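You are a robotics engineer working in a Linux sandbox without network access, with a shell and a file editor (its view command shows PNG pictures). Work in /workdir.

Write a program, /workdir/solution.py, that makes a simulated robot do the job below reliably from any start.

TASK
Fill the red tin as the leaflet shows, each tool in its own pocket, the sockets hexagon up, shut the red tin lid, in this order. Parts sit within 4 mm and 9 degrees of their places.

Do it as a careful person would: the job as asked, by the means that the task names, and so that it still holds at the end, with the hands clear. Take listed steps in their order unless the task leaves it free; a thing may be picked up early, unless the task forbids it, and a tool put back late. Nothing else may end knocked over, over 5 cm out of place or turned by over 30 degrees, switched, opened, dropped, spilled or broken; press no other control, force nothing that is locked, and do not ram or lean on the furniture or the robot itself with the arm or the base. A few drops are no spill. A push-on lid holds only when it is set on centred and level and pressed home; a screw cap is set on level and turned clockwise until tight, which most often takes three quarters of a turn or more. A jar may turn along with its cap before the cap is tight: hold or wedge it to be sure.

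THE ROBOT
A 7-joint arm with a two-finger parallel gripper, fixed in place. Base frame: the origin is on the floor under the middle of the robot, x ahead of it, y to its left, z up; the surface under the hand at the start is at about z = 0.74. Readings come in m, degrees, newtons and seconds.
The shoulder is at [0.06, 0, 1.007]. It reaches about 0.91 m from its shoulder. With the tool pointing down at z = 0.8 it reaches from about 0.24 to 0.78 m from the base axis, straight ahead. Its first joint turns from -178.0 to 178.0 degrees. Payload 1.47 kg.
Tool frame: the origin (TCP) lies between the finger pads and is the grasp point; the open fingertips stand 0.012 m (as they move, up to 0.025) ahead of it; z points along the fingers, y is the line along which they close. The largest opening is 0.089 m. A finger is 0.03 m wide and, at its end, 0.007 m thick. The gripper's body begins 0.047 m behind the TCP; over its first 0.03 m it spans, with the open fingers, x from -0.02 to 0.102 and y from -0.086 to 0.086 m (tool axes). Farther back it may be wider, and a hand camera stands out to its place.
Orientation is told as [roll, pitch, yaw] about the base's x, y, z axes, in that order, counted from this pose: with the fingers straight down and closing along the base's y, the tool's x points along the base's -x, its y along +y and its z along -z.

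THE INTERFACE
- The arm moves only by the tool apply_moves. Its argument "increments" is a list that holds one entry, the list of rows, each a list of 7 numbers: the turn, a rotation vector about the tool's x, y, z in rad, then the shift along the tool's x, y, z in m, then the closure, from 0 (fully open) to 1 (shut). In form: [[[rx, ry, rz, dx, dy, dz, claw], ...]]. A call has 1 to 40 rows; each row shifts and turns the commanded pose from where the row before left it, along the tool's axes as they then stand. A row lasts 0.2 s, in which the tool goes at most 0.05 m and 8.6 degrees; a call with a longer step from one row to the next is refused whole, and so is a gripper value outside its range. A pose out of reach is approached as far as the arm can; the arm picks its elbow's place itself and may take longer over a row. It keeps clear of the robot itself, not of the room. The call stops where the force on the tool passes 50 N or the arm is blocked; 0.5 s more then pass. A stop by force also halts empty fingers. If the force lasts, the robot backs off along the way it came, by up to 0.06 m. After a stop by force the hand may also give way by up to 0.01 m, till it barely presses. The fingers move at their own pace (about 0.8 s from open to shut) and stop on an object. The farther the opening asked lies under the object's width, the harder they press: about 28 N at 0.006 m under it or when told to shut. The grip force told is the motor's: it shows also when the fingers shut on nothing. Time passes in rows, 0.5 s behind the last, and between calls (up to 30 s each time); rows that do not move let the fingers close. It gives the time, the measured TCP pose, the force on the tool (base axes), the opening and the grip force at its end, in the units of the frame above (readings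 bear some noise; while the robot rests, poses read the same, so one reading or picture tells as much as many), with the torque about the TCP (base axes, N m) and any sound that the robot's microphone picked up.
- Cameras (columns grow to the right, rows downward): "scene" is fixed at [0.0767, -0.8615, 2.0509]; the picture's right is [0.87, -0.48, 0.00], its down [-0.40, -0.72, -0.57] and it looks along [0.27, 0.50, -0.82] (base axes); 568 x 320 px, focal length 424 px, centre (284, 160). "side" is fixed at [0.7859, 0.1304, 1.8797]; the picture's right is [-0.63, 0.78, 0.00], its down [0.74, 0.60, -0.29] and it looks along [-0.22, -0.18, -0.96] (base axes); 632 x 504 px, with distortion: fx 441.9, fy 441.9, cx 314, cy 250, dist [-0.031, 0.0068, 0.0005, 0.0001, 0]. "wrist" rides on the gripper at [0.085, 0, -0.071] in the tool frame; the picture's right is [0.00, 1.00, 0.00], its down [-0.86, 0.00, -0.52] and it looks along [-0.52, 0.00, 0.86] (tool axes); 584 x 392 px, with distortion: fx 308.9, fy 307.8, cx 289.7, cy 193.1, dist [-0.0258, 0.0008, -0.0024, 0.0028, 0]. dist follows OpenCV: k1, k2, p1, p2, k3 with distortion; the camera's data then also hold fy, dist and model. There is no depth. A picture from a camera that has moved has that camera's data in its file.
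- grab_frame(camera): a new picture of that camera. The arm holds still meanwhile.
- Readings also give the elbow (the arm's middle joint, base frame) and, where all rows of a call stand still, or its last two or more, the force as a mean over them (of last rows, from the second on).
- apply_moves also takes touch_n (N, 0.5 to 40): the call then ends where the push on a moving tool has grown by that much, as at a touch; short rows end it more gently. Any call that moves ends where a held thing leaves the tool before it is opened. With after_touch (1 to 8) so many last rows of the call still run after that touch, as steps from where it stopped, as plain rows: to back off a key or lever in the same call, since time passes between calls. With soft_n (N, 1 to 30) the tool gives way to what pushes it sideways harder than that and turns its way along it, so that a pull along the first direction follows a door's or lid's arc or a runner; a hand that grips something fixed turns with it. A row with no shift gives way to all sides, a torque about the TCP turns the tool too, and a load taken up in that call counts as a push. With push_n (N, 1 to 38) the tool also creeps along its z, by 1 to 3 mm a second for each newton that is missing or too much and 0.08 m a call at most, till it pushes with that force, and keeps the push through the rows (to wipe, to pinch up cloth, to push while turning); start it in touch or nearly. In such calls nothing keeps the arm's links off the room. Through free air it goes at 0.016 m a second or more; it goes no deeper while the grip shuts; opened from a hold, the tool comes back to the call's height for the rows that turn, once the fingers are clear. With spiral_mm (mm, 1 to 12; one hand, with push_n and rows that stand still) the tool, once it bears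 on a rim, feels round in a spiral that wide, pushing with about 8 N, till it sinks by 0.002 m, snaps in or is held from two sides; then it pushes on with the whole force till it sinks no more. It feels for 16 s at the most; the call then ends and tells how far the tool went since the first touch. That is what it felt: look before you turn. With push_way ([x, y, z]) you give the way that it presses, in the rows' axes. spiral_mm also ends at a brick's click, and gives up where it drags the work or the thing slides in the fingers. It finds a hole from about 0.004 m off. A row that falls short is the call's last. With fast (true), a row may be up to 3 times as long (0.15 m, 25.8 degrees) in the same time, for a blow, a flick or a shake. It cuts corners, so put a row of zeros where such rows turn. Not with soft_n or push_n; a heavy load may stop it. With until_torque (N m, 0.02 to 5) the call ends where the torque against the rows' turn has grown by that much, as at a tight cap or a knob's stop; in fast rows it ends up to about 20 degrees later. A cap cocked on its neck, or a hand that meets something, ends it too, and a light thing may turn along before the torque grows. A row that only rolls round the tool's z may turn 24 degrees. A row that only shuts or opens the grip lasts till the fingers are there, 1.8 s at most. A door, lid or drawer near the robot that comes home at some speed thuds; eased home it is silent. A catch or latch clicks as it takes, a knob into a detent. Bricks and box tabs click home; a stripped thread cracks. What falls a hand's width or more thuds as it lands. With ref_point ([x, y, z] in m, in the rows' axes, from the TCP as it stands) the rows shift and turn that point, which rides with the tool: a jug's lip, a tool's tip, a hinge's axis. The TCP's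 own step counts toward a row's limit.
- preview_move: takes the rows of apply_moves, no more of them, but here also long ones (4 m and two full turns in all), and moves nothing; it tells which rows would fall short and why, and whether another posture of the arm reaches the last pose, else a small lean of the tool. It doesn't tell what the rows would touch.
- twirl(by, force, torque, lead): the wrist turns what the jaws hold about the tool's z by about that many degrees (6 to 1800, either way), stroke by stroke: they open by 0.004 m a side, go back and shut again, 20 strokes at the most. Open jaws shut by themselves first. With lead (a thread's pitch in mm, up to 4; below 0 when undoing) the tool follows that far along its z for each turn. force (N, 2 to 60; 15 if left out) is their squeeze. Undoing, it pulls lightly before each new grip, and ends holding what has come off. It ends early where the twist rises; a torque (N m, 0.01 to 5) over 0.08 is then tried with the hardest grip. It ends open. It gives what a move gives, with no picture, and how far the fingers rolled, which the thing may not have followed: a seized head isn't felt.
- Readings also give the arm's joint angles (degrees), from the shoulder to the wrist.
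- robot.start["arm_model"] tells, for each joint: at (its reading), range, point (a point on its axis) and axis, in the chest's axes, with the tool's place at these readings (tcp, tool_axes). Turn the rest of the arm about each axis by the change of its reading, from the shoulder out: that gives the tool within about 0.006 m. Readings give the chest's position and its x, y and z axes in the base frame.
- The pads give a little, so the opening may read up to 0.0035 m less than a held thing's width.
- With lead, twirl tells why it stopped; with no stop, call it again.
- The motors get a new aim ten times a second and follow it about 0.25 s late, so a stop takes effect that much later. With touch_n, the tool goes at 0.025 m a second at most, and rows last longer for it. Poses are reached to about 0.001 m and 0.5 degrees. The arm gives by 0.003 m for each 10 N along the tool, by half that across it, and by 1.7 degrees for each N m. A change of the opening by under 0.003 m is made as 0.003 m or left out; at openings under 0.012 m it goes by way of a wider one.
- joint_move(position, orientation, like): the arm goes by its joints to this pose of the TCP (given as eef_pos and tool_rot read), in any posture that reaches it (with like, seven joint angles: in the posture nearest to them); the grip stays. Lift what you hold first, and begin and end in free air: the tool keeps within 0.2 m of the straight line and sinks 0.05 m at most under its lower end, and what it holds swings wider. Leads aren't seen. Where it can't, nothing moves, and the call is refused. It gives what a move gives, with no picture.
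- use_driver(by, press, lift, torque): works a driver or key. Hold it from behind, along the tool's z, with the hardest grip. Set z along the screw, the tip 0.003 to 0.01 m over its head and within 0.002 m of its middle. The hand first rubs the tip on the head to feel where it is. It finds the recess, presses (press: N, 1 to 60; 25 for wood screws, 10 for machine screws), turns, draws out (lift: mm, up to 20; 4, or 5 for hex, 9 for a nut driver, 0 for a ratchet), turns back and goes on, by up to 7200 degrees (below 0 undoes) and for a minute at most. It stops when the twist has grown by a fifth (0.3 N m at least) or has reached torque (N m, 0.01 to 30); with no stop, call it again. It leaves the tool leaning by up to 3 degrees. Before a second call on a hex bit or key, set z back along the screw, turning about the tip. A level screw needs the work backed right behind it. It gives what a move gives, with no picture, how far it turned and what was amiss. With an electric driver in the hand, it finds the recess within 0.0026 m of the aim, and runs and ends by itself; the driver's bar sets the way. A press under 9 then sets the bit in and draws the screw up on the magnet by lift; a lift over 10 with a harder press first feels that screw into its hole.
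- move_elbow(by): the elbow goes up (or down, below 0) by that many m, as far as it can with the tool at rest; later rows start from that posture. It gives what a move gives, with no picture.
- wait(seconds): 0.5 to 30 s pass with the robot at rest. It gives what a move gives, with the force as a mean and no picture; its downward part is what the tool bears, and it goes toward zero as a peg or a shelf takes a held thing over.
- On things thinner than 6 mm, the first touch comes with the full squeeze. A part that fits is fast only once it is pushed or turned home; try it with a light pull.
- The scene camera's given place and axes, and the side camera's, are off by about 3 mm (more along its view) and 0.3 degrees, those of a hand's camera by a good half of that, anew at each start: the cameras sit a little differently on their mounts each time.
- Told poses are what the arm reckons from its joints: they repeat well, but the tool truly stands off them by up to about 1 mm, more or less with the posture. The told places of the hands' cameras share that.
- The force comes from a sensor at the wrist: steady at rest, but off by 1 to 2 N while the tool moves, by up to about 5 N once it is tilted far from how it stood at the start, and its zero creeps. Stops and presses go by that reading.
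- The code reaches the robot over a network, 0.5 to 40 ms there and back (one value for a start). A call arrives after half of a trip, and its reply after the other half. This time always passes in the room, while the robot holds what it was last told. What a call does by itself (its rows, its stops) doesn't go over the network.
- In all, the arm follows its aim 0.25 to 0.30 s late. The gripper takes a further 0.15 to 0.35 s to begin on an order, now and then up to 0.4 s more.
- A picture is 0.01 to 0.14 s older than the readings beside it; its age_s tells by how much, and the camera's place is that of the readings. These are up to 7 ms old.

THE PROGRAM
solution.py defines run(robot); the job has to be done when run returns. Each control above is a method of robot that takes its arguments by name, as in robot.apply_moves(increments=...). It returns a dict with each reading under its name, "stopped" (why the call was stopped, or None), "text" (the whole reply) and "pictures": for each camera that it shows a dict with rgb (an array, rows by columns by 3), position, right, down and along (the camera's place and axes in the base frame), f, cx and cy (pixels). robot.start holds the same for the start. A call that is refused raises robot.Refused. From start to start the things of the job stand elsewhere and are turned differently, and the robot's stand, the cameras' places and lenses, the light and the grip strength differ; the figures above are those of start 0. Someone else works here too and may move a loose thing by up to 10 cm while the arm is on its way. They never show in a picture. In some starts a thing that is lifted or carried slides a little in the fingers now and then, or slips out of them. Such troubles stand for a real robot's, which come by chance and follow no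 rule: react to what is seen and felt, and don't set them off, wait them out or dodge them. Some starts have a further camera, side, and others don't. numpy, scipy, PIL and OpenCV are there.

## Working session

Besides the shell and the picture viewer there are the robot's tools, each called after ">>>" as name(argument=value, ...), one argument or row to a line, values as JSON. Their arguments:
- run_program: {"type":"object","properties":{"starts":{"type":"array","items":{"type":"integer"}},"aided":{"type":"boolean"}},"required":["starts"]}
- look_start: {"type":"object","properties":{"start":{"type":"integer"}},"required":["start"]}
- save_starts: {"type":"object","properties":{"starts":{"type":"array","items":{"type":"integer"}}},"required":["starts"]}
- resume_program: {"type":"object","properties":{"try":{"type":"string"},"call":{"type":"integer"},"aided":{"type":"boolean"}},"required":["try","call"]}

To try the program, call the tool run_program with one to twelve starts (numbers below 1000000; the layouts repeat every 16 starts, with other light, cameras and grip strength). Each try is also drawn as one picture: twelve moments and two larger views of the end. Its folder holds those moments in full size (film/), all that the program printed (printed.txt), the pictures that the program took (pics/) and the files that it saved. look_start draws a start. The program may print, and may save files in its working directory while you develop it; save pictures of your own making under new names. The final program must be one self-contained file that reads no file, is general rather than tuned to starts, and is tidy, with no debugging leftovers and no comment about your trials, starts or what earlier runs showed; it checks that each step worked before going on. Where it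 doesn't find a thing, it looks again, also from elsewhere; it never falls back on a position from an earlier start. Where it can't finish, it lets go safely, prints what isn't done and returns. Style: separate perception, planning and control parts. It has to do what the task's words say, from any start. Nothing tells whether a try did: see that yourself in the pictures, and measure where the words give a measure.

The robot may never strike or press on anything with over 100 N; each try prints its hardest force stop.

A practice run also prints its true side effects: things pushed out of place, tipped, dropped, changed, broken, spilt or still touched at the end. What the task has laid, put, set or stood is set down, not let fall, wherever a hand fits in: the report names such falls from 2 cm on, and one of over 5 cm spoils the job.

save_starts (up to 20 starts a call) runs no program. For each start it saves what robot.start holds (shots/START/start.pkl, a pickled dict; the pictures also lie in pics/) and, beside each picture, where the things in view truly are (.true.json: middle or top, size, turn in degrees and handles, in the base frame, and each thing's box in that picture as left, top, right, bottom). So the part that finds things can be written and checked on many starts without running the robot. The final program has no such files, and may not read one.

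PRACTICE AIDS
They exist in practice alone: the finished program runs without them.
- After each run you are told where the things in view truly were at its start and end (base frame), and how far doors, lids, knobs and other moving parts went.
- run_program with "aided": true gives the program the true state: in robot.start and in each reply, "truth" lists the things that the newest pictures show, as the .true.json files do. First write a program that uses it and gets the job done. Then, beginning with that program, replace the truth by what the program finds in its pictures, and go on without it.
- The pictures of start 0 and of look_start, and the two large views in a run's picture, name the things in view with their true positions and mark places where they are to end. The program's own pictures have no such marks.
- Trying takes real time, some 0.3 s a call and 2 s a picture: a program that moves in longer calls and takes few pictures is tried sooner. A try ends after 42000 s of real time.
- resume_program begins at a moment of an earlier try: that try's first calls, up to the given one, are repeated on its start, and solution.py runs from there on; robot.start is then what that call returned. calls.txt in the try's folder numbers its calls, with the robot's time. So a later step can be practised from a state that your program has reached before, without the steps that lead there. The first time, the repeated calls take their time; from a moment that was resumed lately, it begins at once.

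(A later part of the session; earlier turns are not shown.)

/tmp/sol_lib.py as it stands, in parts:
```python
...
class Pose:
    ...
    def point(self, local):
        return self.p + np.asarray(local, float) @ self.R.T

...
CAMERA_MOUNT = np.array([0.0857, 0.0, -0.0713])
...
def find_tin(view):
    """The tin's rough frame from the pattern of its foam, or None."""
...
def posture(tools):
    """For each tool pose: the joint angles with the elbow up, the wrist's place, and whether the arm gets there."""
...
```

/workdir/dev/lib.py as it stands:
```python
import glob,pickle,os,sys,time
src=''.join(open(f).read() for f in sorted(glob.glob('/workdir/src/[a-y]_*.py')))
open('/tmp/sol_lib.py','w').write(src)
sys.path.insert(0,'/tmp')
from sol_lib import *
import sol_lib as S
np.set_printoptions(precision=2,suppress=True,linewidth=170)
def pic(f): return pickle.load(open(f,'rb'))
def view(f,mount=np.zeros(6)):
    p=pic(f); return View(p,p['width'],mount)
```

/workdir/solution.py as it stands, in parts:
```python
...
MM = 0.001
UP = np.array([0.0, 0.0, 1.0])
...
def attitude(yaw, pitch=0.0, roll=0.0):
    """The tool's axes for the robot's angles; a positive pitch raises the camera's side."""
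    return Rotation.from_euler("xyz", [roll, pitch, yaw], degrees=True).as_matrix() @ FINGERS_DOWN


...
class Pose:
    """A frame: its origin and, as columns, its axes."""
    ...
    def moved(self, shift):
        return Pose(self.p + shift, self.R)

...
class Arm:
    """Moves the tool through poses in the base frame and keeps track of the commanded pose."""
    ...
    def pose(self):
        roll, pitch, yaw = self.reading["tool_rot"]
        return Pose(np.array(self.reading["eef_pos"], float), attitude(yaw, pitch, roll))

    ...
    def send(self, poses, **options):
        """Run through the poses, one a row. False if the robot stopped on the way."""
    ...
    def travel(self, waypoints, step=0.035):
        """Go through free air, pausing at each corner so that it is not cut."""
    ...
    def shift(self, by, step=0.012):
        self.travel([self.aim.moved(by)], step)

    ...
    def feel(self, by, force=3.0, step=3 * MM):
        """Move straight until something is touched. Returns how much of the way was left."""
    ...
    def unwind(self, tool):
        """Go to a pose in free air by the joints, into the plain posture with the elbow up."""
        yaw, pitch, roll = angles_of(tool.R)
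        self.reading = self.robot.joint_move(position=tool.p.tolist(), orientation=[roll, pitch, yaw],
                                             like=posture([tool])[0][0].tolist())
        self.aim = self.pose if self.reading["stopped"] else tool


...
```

>>> run_program(
  starts=[40,43],
  aided=true,
)

```text
start 40: the program crashed; ended at 217 s after 152 calls; force stops 0; side effects: none; picture: runs/010_start40/film.png
truly, at the start (base frame, m): twenty-two millimetre chrome socket middle [0.653, 0.114, 0.767], turned -158.0 degrees; nineteen millimetre chrome socket middle [0.421, -0.292, 0.755], turned 82.0 degrees; seventeen millimetre chrome socket middle [0.408, -0.117, 0.755], turned 29.0 degrees; fifteen millimetre chrome socket middle [0.619, -0.023, 0.767], turned -90.0 degrees; fourteen millimetre chrome socket middle [0.491, 0.153, 0.755], turned 25.0 degrees; thirteen millimetre chrome socket middle [0.443, -0.227, 0.755], turned -55.0 degrees; twelve millimetre chrome socket middle [0.734, 0.004, 0.767], turned 149.0 degrees; eleven millimetre chrome socket middle [0.58, -0.049, 0.767], turned -176.0 degrees; ten millimetre chrome socket middle [0.499, 0.035, 0.767], turned -90.0 degrees; red cross bit middle [0.692, -0.017, 0.769], turned -90.0 degrees; yellow hex bit middle [0.692, 0.103, 0.769], turned -90.0 degrees; green star bit middle [0.692, 0.013, 0.769], turned -90.0 degrees; blue flat bit middle [0.692, -0.047, 0.769], turned -90.0 degrees; orange square bit middle [0.692, 0.043, 0.769], turned -90.0 degrees; white triangle bit middle [0.692, 0.073, 0.769], turned -90.0 degrees; large knurled ratchet middle [0.607, -0.412, 0.766], turned -2.0 degrees
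truly, at the end (base frame, m): twenty-two millimetre chrome socket middle [0.613, -0.112, 0.772], turned 172.0 degrees; nineteen millimetre chrome socket middle [0.613, -0.15, 0.772], turned 82.0 degrees; seventeen millimetre chrome socket middle [0.613, -0.184, 0.772], turned 29.0 degrees; fifteen millimetre chrome socket middle [0.613, -0.217, 0.772], turned -61.0 degrees; fourteen millimetre chrome socket middle [0.491, 0.153, 0.755], turned 25.0 degrees; thirteen millimetre chrome socket middle [0.398, -0.184, 0.755], turned -46.0 degrees; twelve millimetre chrome socket middle [0.734, 0.004, 0.767], turned 149.0 degrees; eleven millimetre chrome socket middle [0.58, -0.049, 0.767], turned -176.0 degrees; ten millimetre chrome socket middle [0.499, 0.035, 0.767], turned -90.0 degrees; large knurled ratchet middle [0.607, -0.412, 0.766], turned -2.0 degrees; small knurled ratchet middle [0.569, -0.484, 0.772], turned 0.0 degrees; long chrome extension middle [0.567, -0.526, 0.765], turned 0.0 degrees; short chrome extension middle [0.447, -0.609, 0.747], turned 168.0 degrees; red tin lid middle [0.703, -0.232, 0.822], turned to 130.0 degrees (shut 0.0, open 130.0); socket set leaflet middle [0.88, 0.152, 0.873], turned -90.0 degrees; red tin middle [0.555, -0.232, 0.762], turned -90.0 degrees
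truly, parts that move: red tin lid turns from 0 (shut) to 130 (open) degrees: 130 at the start, 130 to 130 on the way, 130 at the end
  search 1 [-0.4  0.3]
22mmsocke pick [165.   0.   0.] place [135.   0.   0.] left 0.0 w 30.1 slid [-0.3 -0.9  0.3] tin [ 0.3  0.1 -0. ] left 12.0 end [-0.   0.7 -0.1] 172.0 0 
  search 1 [-0.4  0.3]
19mmsocke pick [90.  0.  0.] place [90.  0.  0.] left 0.0 w 25.9 slid [-0.1 -0.1  0.1] tin [0.2 0.4 0.2] left 12.4 end [ 0.   0.5 -0.1] 82.0 0 
  search 1 [-0.4  0.3]
17mmsocke pick [90.  0.  0.] place [90.  0.  0.] left 0.0 w 24.0 slid [-0.3  0.3  0.2] tin [ 0.1  0.  -0.2] left 11.2 end [ 0.1  1.2 -0.1] 29.0 0 
15mmsocke pick [-120.    0.    0.] place [-90.   0.   0.] left 0.0 w 21.1 slid [ 0.5 -0.4 -0.4] tin [0.3 0.3 0.1] left 0.0 end [ 0.2  0.5 -0.1] -61.0 0 
Traceback (most recent call last):
  File "solution.py", line 886, in run
    p2=known()[k][0]; d=p2.pose.p-part.pose.p
       ~~~~~^^
  File "solution.py", line 844, in known
    k=kind_of(n)
  File "solution.py", line 803, in kind_of
    if 'socket' in name: return next(k for k in SOCKETS if k.size==NUM[w[0]])
                                ~~~~^^^^^^^^^^^^^^^^^^^^^^^^^^^^^^^^^^^^^^^^^
  File "solution.py", line 803, in <genexpr>
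    if 'socket' in name: return next(k for k in SOCKETS if k.size==NUM[w[0]])
                                                                   ~~~^^^^^^
KeyError: 'socket'

start 43: the program crashed; ended at 4 s after 3 calls; force stops 0; side effects: none; picture: runs/010_start43/film.png
truly, at the start (base frame, m): twenty-two millimetre chrome socket middle [0.793, 0.207, 0.767], turned -36.0 degrees; nineteen millimetre chrome socket middle [0.509, 0.107, 0.767], turned 159.0 degrees; seventeen millimetre chrome socket middle [0.609, 0.193, 0.767], turned -90.0 degrees; fifteen millimetre chrome socket middle [0.669, 0.077, 0.767], turned -90.0 degrees; fourteen millimetre chrome socket middle [0.55, 0.249, 0.755], turned -126.0 degrees; thirteen millimetre chrome socket middle [0.598, 0.26, 0.749], turned 177.0 degrees; twelve millimetre chrome socket middle [0.682, 0.212, 0.767], turned 92.0 degrees; eleven millimetre chrome socket middle [0.804, 0.052, 0.767], turned -5.0 degrees; ten millimetre chrome socket middle [0.532, 0.164, 0.767], turned -58.0 degrees; red cross bit middle [0.742, 0.083, 0.769], turned -90.0 degrees; yellow hex bit middle [0.742, 0.203, 0.769], turned -90.0 degrees; green star bit middle [0.742, 0.113, 0.769], turned -90.0 degrees; blue flat bit middle [0.742, 0.053, 0.769], turned -90.0 degrees; orange square bit middle [0.742, 0.143, 0.769], turned -90.0 degrees; white triangle bit middle [0.742, 0.173, 0.769], turned -90.0 degrees; large knurled ratchet middle [0.631, -0.332, 0.771], turned 0.0 degrees
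truly, at the end (base frame, m): twenty-two millimetre chrome socket middle [0.793, 0.207, 0.767], turned -36.0 degrees; nineteen millimetre chrome socket middle [0.509, 0.107, 0.767], turned 159.0 degrees; seventeen millimetre chrome socket middle [0.609, 0.193, 0.767], turned -90.0 degrees; fifteen millimetre chrome socket middle [0.669, 0.077, 0.767], turned -90.0 degrees; fourteen millimetre chrome socket middle [0.55, 0.249, 0.755], turned -126.0 degrees; thirteen millimetre chrome socket middle [0.598, 0.26, 0.749], turned 177.0 degrees; twelve millimetre chrome socket middle [0.682, 0.212, 0.767], turned 92.0 degrees; eleven millimetre chrome socket middle [0.804, 0.052, 0.767], turned -5.0 degrees; ten millimetre chrome socket middle [0.532, 0.164, 0.767], turned -58.0 degrees; red cross bit middle [0.742, 0.083, 0.769], turned -90.0 degrees; yellow hex bit middle [0.742, 0.203, 0.769], turned -90.0 degrees; green star bit middle [0.742, 0.113, 0.769], turned -90.0 degrees; blue flat bit middle [0.742, 0.053, 0.769], turned -90.0 degrees; orange square bit middle [0.742, 0.143, 0.769], turned -90.0 degrees; white triangle bit middle [0.742, 0.173, 0.769], turned -90.0 degrees; large knurled ratchet middle [0.631, -0.332, 0.771], turned 0.0 degrees
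Traceback (most recent call last):
  File "solution.py", line 837, in run
    arm.travel(Scene(tin).route(arm.aim,goal,FULL_OPENING)); views.append(arm.look())
    ~~~~~~~~~~^^^^^^^^^^^^^^^^^^^^^^^^^^^^^^^^^^^^^^^^^^^^^
  File "solution.py", line 758, in travel
    for point in waypoints:
                 ^^^^^^^^^
TypeError: 'NoneType' object is not iterable
```

```bash
cd /workdir; sed -n 52,84p runs/010_start40/log.txt | cut -c1-250; head -3 runs/010_start43/log.txt | cut -c1-250
```

```text
52 apply 2  t 81.1 [0.6123, -0.1134, 0.8127] [0.0, 0.0, 134.9] F [0.0, -0.3, -0.9] T [0.04, -0.01, 0.01] w 0.0301 27.5 [2, 29, -15, 105, 10, 47, 27]  
53 apply 2  t 82.1 [0.6143, -0.1119, 0.8122] [0.0, 0.0, 134.9] F [0.0, -0.1, -0.8] T [0.02, 0.0, 0.0] w 0.0301 28.2 [2, 30, -15, 104, 10, 47, 27]  
54 apply 9 {'touch_n': 3} t 84.7 [0.6134, -0.1121, 0.7987] [0.0, -0.1, 134.9] F [-1.3, -0.1, 0.3] T [0.03, 0.02, 0.01] w 0.0301 27.7 [2, 31, -14, 105, 10, 45, 27] stopped in row 9: the force on the tool changed by as much as was asked; the commanded 
##   search 1 [-0.4  0.3]
55 apply 1  t 86.2 [0.6137, -0.112, 0.7992] [-0.1, 0.0, 134.9] F [0.5, 0.3, 1.3] T [0.04, -0.06, 0.0] w 0.0339 0.2 [1, 31, -14, 105, 10, 45, 27]  {'mean force': [-0.44, -0.08, 0.76]}
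56 apply 5  t 87.8 [0.6135, -0.1121, 0.8339] [0.0, 0.0, 134.9] F [0.0, -0.3, -0.1] T [0.05, 0.0, 0.0] w 0.0339 0.0 [2, 28, -15, 104, 9, 50, 28]  {'mean force': [0.08, -0.18, 0.1]}
57 pic 20 22mmsocke_done
## 22mmsocke pick [165.   0.   0.] place [135.   0.   0.] left 0.0 w 30.1 slid [-0.3 -0.9  0.3] tin [ 0.3  0.1 -0. ] left 12.0 end [-0.   0.7 -0.1] 172.0 0 
58 apply 1  t 89.4 [0.6135, -0.112, 0.8338] [0.0, 0.0, 134.9] F [0.1, -0.1, -0.2] T [0.02, 0.02, 0.0] w 0.0888 0.0 [2, 28, -15, 104, 9, 50, 28]  {'mean force': [0.12, -0.15, -0.08]}
59 apply 12  t 92.4 [0.4112, -0.2122, 0.8143] [0.0, 40.0, 119.7] F [0.0, -0.2, 0.2] T [0.05, 0.01, 0.01] w 0.0888 0.0 [28, -1, -57, 152, -109, 22, 134]  {'mean force': [0.05, -0.27, 0.07]}
60 pic 21 19mmsocke_look
61 apply 11  t 95.3 [0.4026, -0.2868, 0.8383] [0.3, 10.0, 104.8] F [0.0, -0.1, 0.2] T [0.02, 0.0, 0.0] w 0.0888 0.1 [21, 6, -59, 140, -3, 30, 40]  {'mean force': [0.05, -0.07, 0.09]}
62 pic 22 19mmsocke_look
63 apply 6  t 98.0 [0.4212, -0.2931, 0.8143] [0.1, 0.0, 89.8] F [-0.1, -0.2, 0.0] T [0.03, -0.01, 0.01] w 0.0387 0.1 [9, 19, -49, 128, 22, 41, 35]  {'mean force': [0.11, -0.21, 0.04]}
64 pic 23 19mmsocke_hover
65 apply 1  t 98.8 [0.4211, -0.293, 0.8144] [0.1, 0.0, 89.8] F [0.0, -0.3, 0.1] T [0.05, -0.01, 0.01] w 0.0387 0.1 [9, 19, -49, 128, 22, 41, 35]  {'mean force': [-0.04, -0.23, 0.12]}
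66 apply 2  t 99.7 [0.4209, -0.2916, 0.8144] [0.1, 0.0, 89.8] F [0.0, -0.4, 0.1] T [0.06, 0.0, 0.0] w 0.0387 0.0 [9, 19, -49, 128, 22, 41, 35]  
67 apply 2  t 100.7 [0.4212, -0.2929, 0.8134] [0.1, 0.0, 89.8] F [-0.1, -0.3, 0.2] T [0.04, -0.02, 0.0] w 0.0387 0.0 [9, 20, -49, 128, 22, 41, 35]  
68 apply 2  t 101.7 [0.4208, -0.2914, 0.8145] [0.1, 0.0, 89.8] F [-0.1, -0.2, 0.0] T [0.03, -0.02, 0.0] w 0.0387 0.0 [9, 19, -49, 128, 22, 41, 35]  
69 apply 9 {'touch_n': 3} t 104.1 [0.4211, -0.2918, 0.782] [0.1, 0.0, 89.8] F [-0.1, -0.1, 0.2] T [0.02, -0.02, 0.0] w 0.0387 0.1 [6, 24, -44, 128, 28, 37, 32]  
70 apply 1  t 105.5 [0.4211, -0.2917, 0.782] [0.2, 0.0, 89.8] F [0.1, 0.3, 0.2] T [0.03, 0.03, 0.0] w 0.0259 27.9 [6, 24, -44, 128, 28, 37, 32]  {'mean force': [0.15, 0.06, 0.28]}
71 pic 24 19mmsocke_grip
72 apply 5  t 107.1 [0.4205, -0.2913, 0.8113] [0.1, 0.0, 89.8] F [0.0, -0.1, -0.8] T [0.02, 0.0, 0.0] w 0.0259 27.7 [9, 19, -48, 128, 22, 41, 35]  {'mean force': [-0.09, -0.11, -0.7]}
73 apply 13  t 110.2 [0.613, -0.1518, 0.8191] [0.1, 0.0, 89.8] F [0.2, -0.3, -0.6] T [0.05, 0.03, 0.0] w 0.0259 27.8 [17, 36, -38, 101, 28, 53, 57]  {'mean force': [0.19, -0.19, -0.97]}
74 pic 25 19mmsocke_seat
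75 apply 3  t 111.5 [0.6142, -0.1514, 0.8148] [0.1, 0.0, 89.8] F [0.1, -0.1, -0.6] T [0.02, 0.01, 0.0] w 0.0259 27.3 [17, 37, -38, 101, 28, 52, 57]  {'mean force': [0.11, -0.1, -0.7]}
76 apply 2  t 112.5 [0.6141, -0.1502, 0.8135] [0.1, 0.0, 89.8] F [0.1, -0.1, -0.6] T [0.01, 0.01, 0.0] w 0.0259 28.1 [17, 37, -38, 101, 28, 52, 57]  
77 apply 2  t 113.5 [0.6124, -0.1505, 0.8147] [0.1, 0.0, 89.8] F [0.0, -0.2, -0.8] T [0.04, 0.0, 0.0] w 0.0259 28.2 [17, 36, -38, 101, 28, 52, 57]  
78 apply 2  t 114.5 [0.614, -0.1497, 0.8144] [0.1, 0.0, 89.8] F [0.0, -0.3, -0.6] T [0.05, -0.01, 0.0] w 0.0259 28.0 [17, 37, -38, 101, 28, 52, 57]  
79 apply 9 {'touch_n': 3} t 115.9 [0.614, -0.1496, 0.8098] [0.1, 0.0, 89.8] F [-0.8, -0.1, 0.1] T [0.06, -0.02, 0.01] w 0.0259 28.2 [17, 37, -38, 101, 28, 52, 57] stopped in row 5: the force on the tool changed by as much as was asked; the commanded 
80 apply 3  t 117.1 [0.6141, -0.1497, 0.8116] [0.1, 0.0, 89.8] F [-0.1, -0.3, -0.8] T [0.06, -0.02, 0.01] w 0.0259 27.9 [17, 37, -38, 101, 28, 52, 57]  {'mean force': [0.01, -0.24, -0.84]}
81 apply 3  t 118.3 [0.6135, -0.1503, 0.8135] [0.1, 0.0, 89.8] F [0.0, 0.0, -1.0] T [0.0, 0.0, 0.0] w 0.0259 28.6 [17, 37, -38, 101, 28, 52, 57]  {'mean force': [0.1, -0.03, -0.89]}
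82 apply 2  t 119.2 [0.6135, -0.1503, 0.8135] [0.1, 0.0, 89.8] F [0.2, 0.0, -0.9] T [0.0, 0.03, 0.01] w 0.0259 27.9 [17, 37, -38, 101, 28, 52, 57]  
1 joint 0  t 3.4 [0.5196, -0.0, 1.1198] [0.0, 20.0, -179.9] F [0.1, 0.1, 0.0] T [-0.02, 0.01, 0.0] w 0.0888 0.1 [-1, -19, 1, 118, 0, 61, 0]  
2 apply 1  t 4.1 [0.5195, -0.0001, 1.1198] [-0.1, 20.0, 180.0] F [0.3, -0.3, 0.1] T [0.03, 0.05, 0.01] w 0.0888 0.1 [-1, -19, 1, 118, 0, 61, 0]  {'mean force': [0.11, -0.22, 0.08]}
3 pic 1 over
```

```bash
cd /workdir; cat > dev/exp3.py <<'E'
def run(robot):
    np.set_printoptions(precision=1,suppress=True,linewidth=200)
    arm=Arm(robot)
    T=Pose(np.array([0.5,-0.25,0.86]),attitude(90))
    arm.unwind(T.moved(UP*0.15)); arm.travel([T])
    def e(): return ' '.join('%.1f'%v for v in (arm.pose.p-arm.aim.p)*1e3)
    def rest(n=1): arm.send([arm.aim]*n)
    out=[e()]
    for i in range(6): rest(); out.append(e())
    print('hold',' | '.join(out))
    rng=np.random.default_rng(0)
    for size in (0.3,0.6,1.2,3):
        for n in (1,6):
            out=[]
            for i in range(5):
                a=rng.uniform(0,6.3); d=np.array([np.cos(a),np.sin(a),0])*size*MM; s=arm.aim
                arm.send([s.moved(d*(k+1)/n) for k in range(n)]); x=e(); rest(3); out.append(x+' > '+e())
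            print(size,n,' | '.join(out))
    for step in (4,2,1,0.5):
        for rep in range(2):
            arm.shift(rng.normal(size=3)*0.01); out=[e()]
            for i in range(5):
                arm.feel(-UP*0.004,3,step*MM); out.append(e())
            arm.shift(UP*0.02)
            print('down',step,' | '.join(out))
    T=Pose(np.array([0.41,-0.21,0.9]),attitude(120,40)); arm.travel([T]); arm.travel([Pose(T.p,attitude(90))]); print(arm.reading['joint angles'])
    r=robot.move_elbow(by=0.3); print(r['joint angles'],r['eef_pos'],r['time'],arm.reading['time'],r['stopped'])
    r=robot.move_elbow(by=0.3); print(r['joint angles'],r['eef_pos'],r['time'],r['text'][:200])
E
cat src/[a-y]_*.py dev/exp3.py > solution.py
```

```text
(no output)
```

>>> run_program(
  starts=[40],
  aided=true,
)

```text
start 40: the program ran to its end; ended at 201 s after 148 calls; force stops 0; side effects: none; picture: runs/011_start40/film.png
truly, at the start (base frame, m): twenty-two millimetre chrome socket middle [0.653, 0.114, 0.767], turned -158.0 degrees; nineteen millimetre chrome socket middle [0.421, -0.292, 0.755], turned 82.0 degrees; seventeen millimetre chrome socket middle [0.408, -0.117, 0.755], turned 29.0 degrees; fifteen millimetre chrome socket middle [0.619, -0.023, 0.767], turned -90.0 degrees; fourteen millimetre chrome socket middle [0.491, 0.153, 0.755], turned 25.0 degrees; thirteen millimetre chrome socket middle [0.443, -0.227, 0.755], turned -55.0 degrees; twelve millimetre chrome socket middle [0.734, 0.004, 0.767], turned 149.0 degrees; eleven millimetre chrome socket middle [0.58, -0.049, 0.767], turned -176.0 degrees; ten millimetre chrome socket middle [0.499, 0.035, 0.767], turned -90.0 degrees; red cross bit middle [0.692, -0.017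, 0.769], turned -90.0 degrees; yellow hex bit middle [0.692, 0.103, 0.769], turned -90.0 degrees; green star bit middle [0.692, 0.013, 0.769], turned -90.0 degrees; blue flat bit middle [0.692, -0.047, 0.769], turned -90.0 degrees; orange square bit middle [0.692, 0.043, 0.769], turned -90.0 degrees; white triangle bit middle [0.692, 0.073, 0.769], turned -90.0 degrees; large knurled ratchet middle [0.607, -0.412, 0.766], turned -2.0 degrees
truly, at the end (base frame, m): twenty-two millimetre chrome socket middle [0.653, 0.114, 0.767], turned -158.0 degrees; nineteen millimetre chrome socket middle [0.421, -0.292, 0.755], turned 82.0 degrees; seventeen millimetre chrome socket middle [0.408, -0.117, 0.755], turned 29.0 degrees; fifteen millimetre chrome socket middle [0.619, -0.023, 0.767], turned -90.0 degrees; fourteen millimetre chrome socket middle [0.491, 0.153, 0.755], turned 25.0 degrees; thirteen millimetre chrome socket middle [0.443, -0.227, 0.755], turned -55.0 degrees; twelve millimetre chrome socket middle [0.734, 0.004, 0.767], turned 149.0 degrees; eleven millimetre chrome socket middle [0.58, -0.049, 0.767], turned -176.0 degrees; ten millimetre chrome socket middle [0.499, 0.035, 0.767], turned -90.0 degrees; red cross bit middle [0.692, -0.017, 0.769], turned -90.0 degrees; green star bit middle [0.692, 0.013, 0.769], turned -90.0 degrees; blue flat bit middle [0.692, -0.047, 0.769], turned -90.0 degrees; orange square bit middle [0.692, 0.043, 0.769], turned -90.0 degrees; large knurled ratchet middle [0.607, -0.412, 0.766], turned -2.0 degrees; small knurled ratchet middle [0.569, -0.484, 0.772], turned 0.0 degrees; long chrome extension middle [0.567, -0.527, 0.765], turned 0.0 degrees
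hold -0.3 0.1 -0.2 | -0.3 0.1 0.0 | -0.3 0.1 0.0 | -0.3 0.1 0.0 | -0.3 0.1 -0.1 | -0.3 0.1 0.0 | -0.3 0.1 0.0
0.3 1 -0.1 0.3 0.0 > -0.1 0.3 0.0 | -0.1 0.0 0.0 > -0.1 0.0 0.0 | -0.4 -0.0 0.0 > -0.4 -0.0 0.0 | -0.7 -0.1 0.0 > -0.7 -0.1 0.0 | -0.8 0.2 0.0 > -0.8 0.2 0.0
0.3 6 -1.0 0.4 0.0 > -1.0 0.4 0.0 | -0.8 0.5 0.0 > -0.8 0.5 0.0 | -0.8 0.8 0.0 > -0.8 0.8 0.0 | -0.5 0.9 0.0 > -0.5 0.9 0.0 | -0.8 1.0 0.0 > -0.8 1.0 0.0
0.6 1 0.1 0.9 0.2 > 0.1 0.9 0.2 | -0.5 0.9 0.2 > -0.5 0.9 0.2 | -0.2 0.7 0.4 > -0.2 0.7 0.5 | 0.4 1.0 0.1 > 0.5 0.9 0.2 | 0.3 0.5 0.1 > 0.4 0.6 0.2
0.6 6 0.1 0.1 0.2 > 0.1 0.1 0.2 | -0.3 0.5 0.2 > -0.3 0.5 0.2 | 0.3 0.7 0.2 > 0.3 0.7 0.2 | 0.5 0.1 0.2 > 0.5 0.1 0.2 | -0.3 0.4 0.4 > -0.3 0.4 0.4
1.2 1 0.2 0.6 0.2 > 0.1 0.4 0.3 | -0.2 0.7 0.2 > -0.2 0.6 0.2 | -0.1 0.5 0.4 > -0.1 0.6 0.4 | -0.0 0.8 0.4 > 0.1 0.9 0.4 | 0.2 0.5 0.1 > 0.3 0.6 0.1
1.2 6 0.3 0.7 0.4 > 0.3 0.7 0.4 | 0.2 0.0 0.1 > 0.2 0.0 0.2 | 0.4 0.4 0.2 > 0.4 0.5 0.3 | 0.1 0.6 0.3 > 0.1 0.6 0.3 | 0.0 0.1 0.2 > 0.0 0.2 0.2
3 1 0.3 -0.2 0.4 > 0.3 -0.2 0.5 | 0.5 0.4 0.3 > 0.4 0.3 0.3 | -0.4 -0.2 0.3 > -0.4 -0.3 0.3 | -0.1 0.4 0.4 > 0.0 0.5 0.4 | 0.2 0.3 0.3 > 0.2 0.5 0.3
3 6 0.4 0.9 0.2 > 0.4 0.9 0.2 | 0.2 -0.2 0.0 > 0.3 -0.1 -0.1 | 0.4 0.4 -0.2 > 0.3 0.5 -0.2 | 0.2 -0.3 0.0 > 0.2 -0.3 0.0 | 0.3 0.0 -0.2 > 0.4 0.0 -0.1
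down 4 0.3 0.4 0.2 | 0.6 0.6 0.0 | 0.8 0.2 -0.3 | 0.7 0.5 -0.5 | 1.0 0.1 0.2 | 0.9 0.2 -0.2
down 4 0.3 0.2 0.2 | 0.6 0.1 0.1 | 0.6 0.1 -0.1 | 0.6 0.1 -0.1 | 1.2 -0.1 -0.0 | 0.2 0.6 -0.3
down 2 0.6 -0.2 0.2 | 0.8 -0.5 -0.4 | 0.6 -0.1 0.3 | 0.7 -0.5 0.4 | 0.0 0.0 0.1 | 0.3 0.2 0.9
down 2 0.9 0.2 0.1 | 0.9 0.1 0.8 | 0.9 0.0 0.1 | 1.1 -0.2 0.9 | 0.5 0.2 0.5 | 0.7 0.1 0.7
down 1 0.9 0.3 1.4 | 0.8 0.1 1.0 | 1.0 0.1 1.3 | 1.1 -0.1 1.2 | 1.4 -0.0 1.1 | 0.7 0.3 0.8
down 1 0.7 0.2 0.9 | 0.8 -0.0 0.8 | 0.8 -0.0 1.4 | 1.2 -0.2 1.0 | 1.1 -0.3 1.7 | 1.0 -0.2 1.2
down 0.5 1.1 0.2 1.0 | 1.3 0.3 1.6 | 1.3 0.4 1.2 | 1.2 0.7 2.3 | 0.0 0.0 0.0 | -0.1 -0.3 0.5
down 0.5 -0.1 -0.2 0.4 | -0.1 0.0 0.8 | -0.3 0.0 0.3 | 0.4 -0.5 0.9 | 0.5 -0.5 1.9 | 0.4 -0.4 1.8
[-18.0, -7.1, -12.9, 136.1, -1.8, 50.6, 60.0]
[-18.0, -7.1, -12.9, 136.1, -1.8, 50.6, 60.0] [0.4103, -0.2102, 0.9018] 200.4 199.5 None
[-18.0, -7.1, -12.9, 136.1, -1.8, 50.6, 60.0] [0.4103, -0.2102, 0.9018] 201.3 time: 201.3
eef_pos: [0.4103, -0.2102, 0.9018]
tool_rot: [-0.3, 0.0, 90.4]
contact_force: [0.2, 0.1, 0.2]
wrist_torque: [-0.01, 0.02, 0.01]
gripper_width: 0.0888
grip_force: 0.0
joint angles: [-18.0,
```

```bash
cd /workdir; cat > /tmp/t.py <<'E'
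import sys; sys.path.insert(0,'/workdir/dev')
from lib import *
v=view('runs/010_start43/001_over.pkl'); tin=find_tin(v); print(find_tin.score,tin.p,tin.x)
R=tin.R@attitude(180,30); goal=Pose(tin.point((0.01,0,0.22))-R@CAMERA_MOUNT,R)
print(posture([goal]))
cv2.imwrite('view/a.png',v.rgb[...,::-1].astype(np.uint8))
E
python3 /tmp/t.py
```

```text
0.83772373 [ 0.6  -0.13  0.77] [1. 0. 0.]
(array([[-11.73,   6.18,   0.  , 134.7 ,  31.39,  11.25, -53.15]]), array([[ 0.41, -0.07,  1.08]]), array([False]))
```

```bash
cd /workdir; ls; wc -l src/* dev/*.py; cat src/a_geometry.py src/b_kit.py
```

```text
dev
pics
runs
shots
solution.py
src
start0
view
  132 src/a_geometry.py
  128 src/b_kit.py
  184 src/c_views.py
  266 src/p_planning.py
   88 src/r_arm.py
   53 dev/ba.py
   62 dev/base.py
   23 dev/cam.py
   30 dev/exp1.py
   90 dev/exp2.py
   28 dev/exp3.py
   15 dev/fing.py
   10 dev/lib.py
   23 dev/meas.py
   14 dev/mont.py
   15 dev/show.py
   12 dev/t_cal.py
   12 dev/t_ev.py
    9 dev/t_plan.py
 1194 total
"""Fill the red tin as its leaflet shows, then shut the lid.

The file has five parts: geometry, the kit's dimensions, perception (pictures to poses),
planning (poses to grips and routes) and control (the arm and the job itself).
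Lengths are in metres, angles in degrees, forces in newtons.
"""
from dataclasses import dataclass, replace
from functools import cached_property
from itertools import product

import cv2
import numpy as np
from scipy import ndimage
from scipy.optimize import least_squares
from scipy.spatial.transform import Rotation

# ======================================================================================
# Geometry
# ======================================================================================

MM = 0.001
UP = np.array([0.0, 0.0, 1.0])
FINGERS_DOWN = np.diag([-1.0, 1.0, -1.0])


def unit(v):
    return v / np.maximum(np.linalg.norm(v, axis=-1, keepdims=True), 1e-12)


def dot(a, b):
    return np.sum(a * b, axis=-1)


def angle_between(a, b):
    return np.degrees(np.arccos(np.clip(dot(unit(a), unit(b)), -1, 1)))


def wrapped(degrees):
    return (degrees + 180) % 360 - 180


def turn(axis, degrees):
    return Rotation.from_rotvec(np.asarray(axis, float) * np.radians(degrees)).as_matrix()


def attitude(yaw, pitch=0.0, roll=0.0):
    """The tool's axes for the robot's angles; a positive pitch raises the camera's side."""
    return Rotation.from_euler("xyz", [roll, pitch, yaw], degrees=True).as_matrix() @ FINGERS_DOWN


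def angles_of(axes):
    """Yaw, pitch and roll of the tool's axes."""
    return Rotation.from_matrix(axes @ FINGERS_DOWN).as_euler("xyz", degrees=True)[::-1]


def level_normal(axis):
    """A level direction at right angles to each axis."""
    return unit(np.cross(UP, axis) + [0, 1e-9, 0])


@dataclass(frozen=True)
class Pose:
    """A frame: its origin and, as columns, its axes."""
    p: np.ndarray
    R: np.ndarray

    @staticmethod
    def along(centre, axis):
        """The frame whose x runs along the axis and whose y is level."""
        x = unit(np.asarray(axis, float))
        y = level_normal(x)
        return Pose(np.asarray(centre, float), np.column_stack([x, y, np.cross(x, y)]))

    def __matmul__(self, other):
        return Pose(self.point(other.p), self.R @ other.R)

    def inverse(self):
        return Pose(-self.p @ self.R, self.R.T)

    def point(self, local):
        return self.p + np.asarray(local, float) @ self.R.T

    def local(self, world):
        return (np.asarray(world, float) - self.p) @ self.R

    def moved(self, shift):
        return Pose(self.p + shift, self.R)

    @property
    def x(self):
        return self.R[:, 0]

    @property
    def y(self):
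        return self.R[:, 1]

    @property
    def z(self):
        return self.R[:, 2]


@dataclass(frozen=True, eq=False)
class Solid:
    """A box, or a cylinder along its frame's x."""
    frame: Pose
    half: np.ndarray
    round: bool = False

    @staticmethod
    def between(frame, low, high, round=False):
        low, high = np.array(low, float), np.array(high, float)
        return Solid(Pose(frame.point((low + high) / 2), frame.R), (high - low) / 2, round)

    def grown(self, by):
        return replace(self, half=self.half + by)

    def distance(self, points):
        """Signed distance of points from the surface."""
        q = np.abs(self.frame.local(points))
        if self.round:
            gap = np.stack([q[..., 0] - self.half[0], np.hypot(q[..., 1], q[..., 2]) - self.half[1]], -1)
        else:
            gap = q - self.half
        return np.linalg.norm(np.maximum(gap, 0), axis=-1) + np.minimum(gap.max(-1), 0)

    def met_by(self, origin, rays):
        """Which rays from the origin pass through the solid's box."""
        start, heading = self.frame.local(origin), rays @ self.frame.R + 1e-9
        middle, spread = -start / heading, self.half / np.abs(heading)
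        return np.maximum((middle - spread).max(-1), 0) < (middle + spread).min(-1)


# ======================================================================================
# The kit. Places are given in the tin's frame: the origin lies in the middle of the
# foam's top, u runs toward the hinge, v along it, and w upward.
# ======================================================================================

NOMINAL_TABLE_Z = 0.74
TABLE_W, BOARD_W, RIM_W = -29.3 * MM, -17.3 * MM, 2.7 * MM
TIN_HALF = np.array([80, 146]) * MM
BOARD_MIDDLE, BOARD_HALF = np.array([62, 0]) * MM, np.array([160, 360]) * MM
TROUGH, TROUGH_W = np.array([-68.0, 31.0, 26.0, 79.5]) * MM, -10 * MM     # room for the fingers: its u and v limits
LEAFLET_FOOT_U, LEAFLET_LEAN, WALL_U, WALL_V = 228 * MM, 28.0, 430 * MM, 605 * MM
HINGE = np.array([81 * MM, 0, RIM_W])
LID_OPEN, LID_LENGTH, LID_DEPTH = 130.0, 161 * MM, 22 * MM
TAB_WIDTH = 34 * MM

# Size, outer diameter, v of the pocket and v of its printed number, in mm.
SOCKET_TABLE = ((22, 29.7, 119.7, 119.76), (19, 26.1, 81.9, 81.54), (17, 23.7, 47.2, 47.34),
                (15, 21.4, 14.9, 14.52), (14, 20.1, -15.6, -16.03), (13, 18.8, -44.8, -45.26),
                (12, 17.8, -72.85, -73.22), (11, 17.0, -100.05, -100.11), (10, 16.2, -126.4, -126.85))
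SOCKET_U, NUMBER_U = 57.9, 37.4
RING_TABLE = {"red": (16, -78), "yellow": (16, -102), "green": (16, -126),
              "blue": (-16, -78), "orange": (-16, -102), "white": (-16, -126)}
RING_RADIUS, RING_HOLE = 8 * MM, 4.05 * MM
NUMBER_MARKS = np.array([(NUMBER_U, row[3], 0) for row in SOCKET_TABLE]) * MM
RING_MARKS = np.array([(u, v, 0) for u, v in RING_TABLE.values()]) * MM
MARKS = np.vstack([NUMBER_MARKS, RING_MARKS])


@dataclass(frozen=True, eq=False)
class Kind:
    """One tool of the set. Its own x axis points to the hexagon, tip, head or collar."""
    name: str
    family: str
    body: np.ndarray        # cylinders along the axis: from, to, radius
    seat: Pose              # where it belongs, in the tin's frame
    sink: float             # how deep it lies in the foam there
    grip_width: float       # the opening read when it is held
    grip_at: float = 0.0    # where along the axis a long tool is held
    head: tuple = ()        # a ratchet's head: place along the axis, radius, half height
    size: int = 0           # a socket's hexagon in mm
    colour: str = ""

    @property
    def upright(self):
        return self.family in ("socket", "bit")

    @property
    def half_length(self):
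        return -self.body[0, 0]

    @property
    def radius(self):
        return self.body[:, 2].max()


def make_kind(name, family, body, centre, axis, sink, grip_width, grip_at=0, head=(), **more):
    return Kind(name, family, np.array(body, float) * MM, Pose.along(np.array(centre) * MM, axis),
                sink * MM, grip_width * MM, grip_at * MM, tuple(x * MM for x in head), **more)


SOCKETS = [make_kind(f"{size} mm socket", "socket", [(-15, 15, d / 2)], (SOCKET_U, v, 3), UP, 12, d + 0.3, size=size)
           for size, d, v, _ in SOCKET_TABLE]
BITS = [make_kind(f"{colour} bit", "bit", [(-15, 15, 3.5)], (u, v, 5), UP, 10, 7.4, colour=colour)
        for colour, (u, v) in RING_TABLE.items()]
RATCHETS = [make_kind("large ratchet", "ratchet", [(-92.5, -17, 7.5), (-17, 61, 5.7)], (13.9, 42.5, -1),
                      (0, -1, 0), 8.5, 14.9, -20.5, (76.5, 16, 7.5)),
            make_kind("small ratchet", "ratchet", [(-70, -13, 6), (-13, 46, 4.6)], (-20.05, 63.6, -1),
                      (0, 1, 0), 7, 11.9, -20, (58, 12, 6))]
EXTENSIONS = [make_kind("long extension", "extension", [(-75, -64, 4.9), (-64, 51, 5.6), (51, 75, 8.65)],
                        (-51.9, 59.8, -0.3), (0, 1, 0), 9, 10.8, -3),
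              make_kind("short extension", "extension", [(-37.5, -26.5, 4.9), (-26.5, 13.5, 5.6), (13.5, 37.5, 8.65)],
                        (-51.9, -79.5, -0.3), (0, 1, 0), 9, 10.8, -6)]
LEAFLET_ORDER = SOCKETS + BITS + RATCHETS + EXTENSIONS


@dataclass(frozen=True, eq=False)
class Part:
    """A tool and where it is."""
    kind: Kind
    pose: Pose

    @property
    def standing(self):
        return abs(self.pose.x[2]) > 0.8


def floor_level(uv):
    """The w of whatever carries a thing at these places of the tin's frame."""
    uv = np.asarray(uv)[..., :2]
    in_tin = np.all(np.abs(uv) < TIN_HALF, axis=-1)
    on_board = np.all(np.abs(uv - BOARD_MIDDLE) < BOARD_HALF, axis=-1)
    return np.where(in_tin, 0.0, np.where(on_board, BOARD_W, TABLE_W))


def lid_frame(tin, angle):
    """The lid at an angle: x runs from its free edge to the hinge, z out of its top."""
    return tin @ Pose(HINGE, turn((0, 1, 0), angle))


def board_solid(tin):
    return Solid.between(tin, (*(BOARD_MIDDLE - BOARD_HALF), TABLE_W), (*(BOARD_MIDDLE + BOARD_HALF), BOARD_W))


def tin_solid(tin):
    return Solid.between(tin, (*-TIN_HALF, BOARD_W), (*TIN_HALF, RIM_W))


def lid_solid(tin, angle):
    return Solid.between(lid_frame(tin, angle), (-LID_LENGTH, -TIN_HALF[1], 0), (0, TIN_HALF[1], LID_DEPTH))


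def leaflet_solid(tin, v_from=-WALL_V):
    foot = tin @ Pose(np.array([LEAFLET_FOOT_U, 0, TABLE_W]), turn((0, 1, 0), LEAFLET_LEAN))
    return Solid.between(foot, (0, v_from, 0), (0.1, WALL_V, 0.31))


# The hand, in the tool's frame.
FULL_OPENING = 88.8 * MM
PAD_HALF = 15 * MM
CAMERA_MOUNT = np.array([0.0857, 0.0, -0.0713])
CAMERA_LOOKS = unit(np.array([-0.52, 0.0, 0.86]))


def fingertip_reach(opening):
    """How far the fingertips stand ahead of the TCP; they swing on links."""
    return np.sqrt(0.055 ** 2 - (0.035465 - (FULL_OPENING - opening) / 2) ** 2) - 0.0299
```

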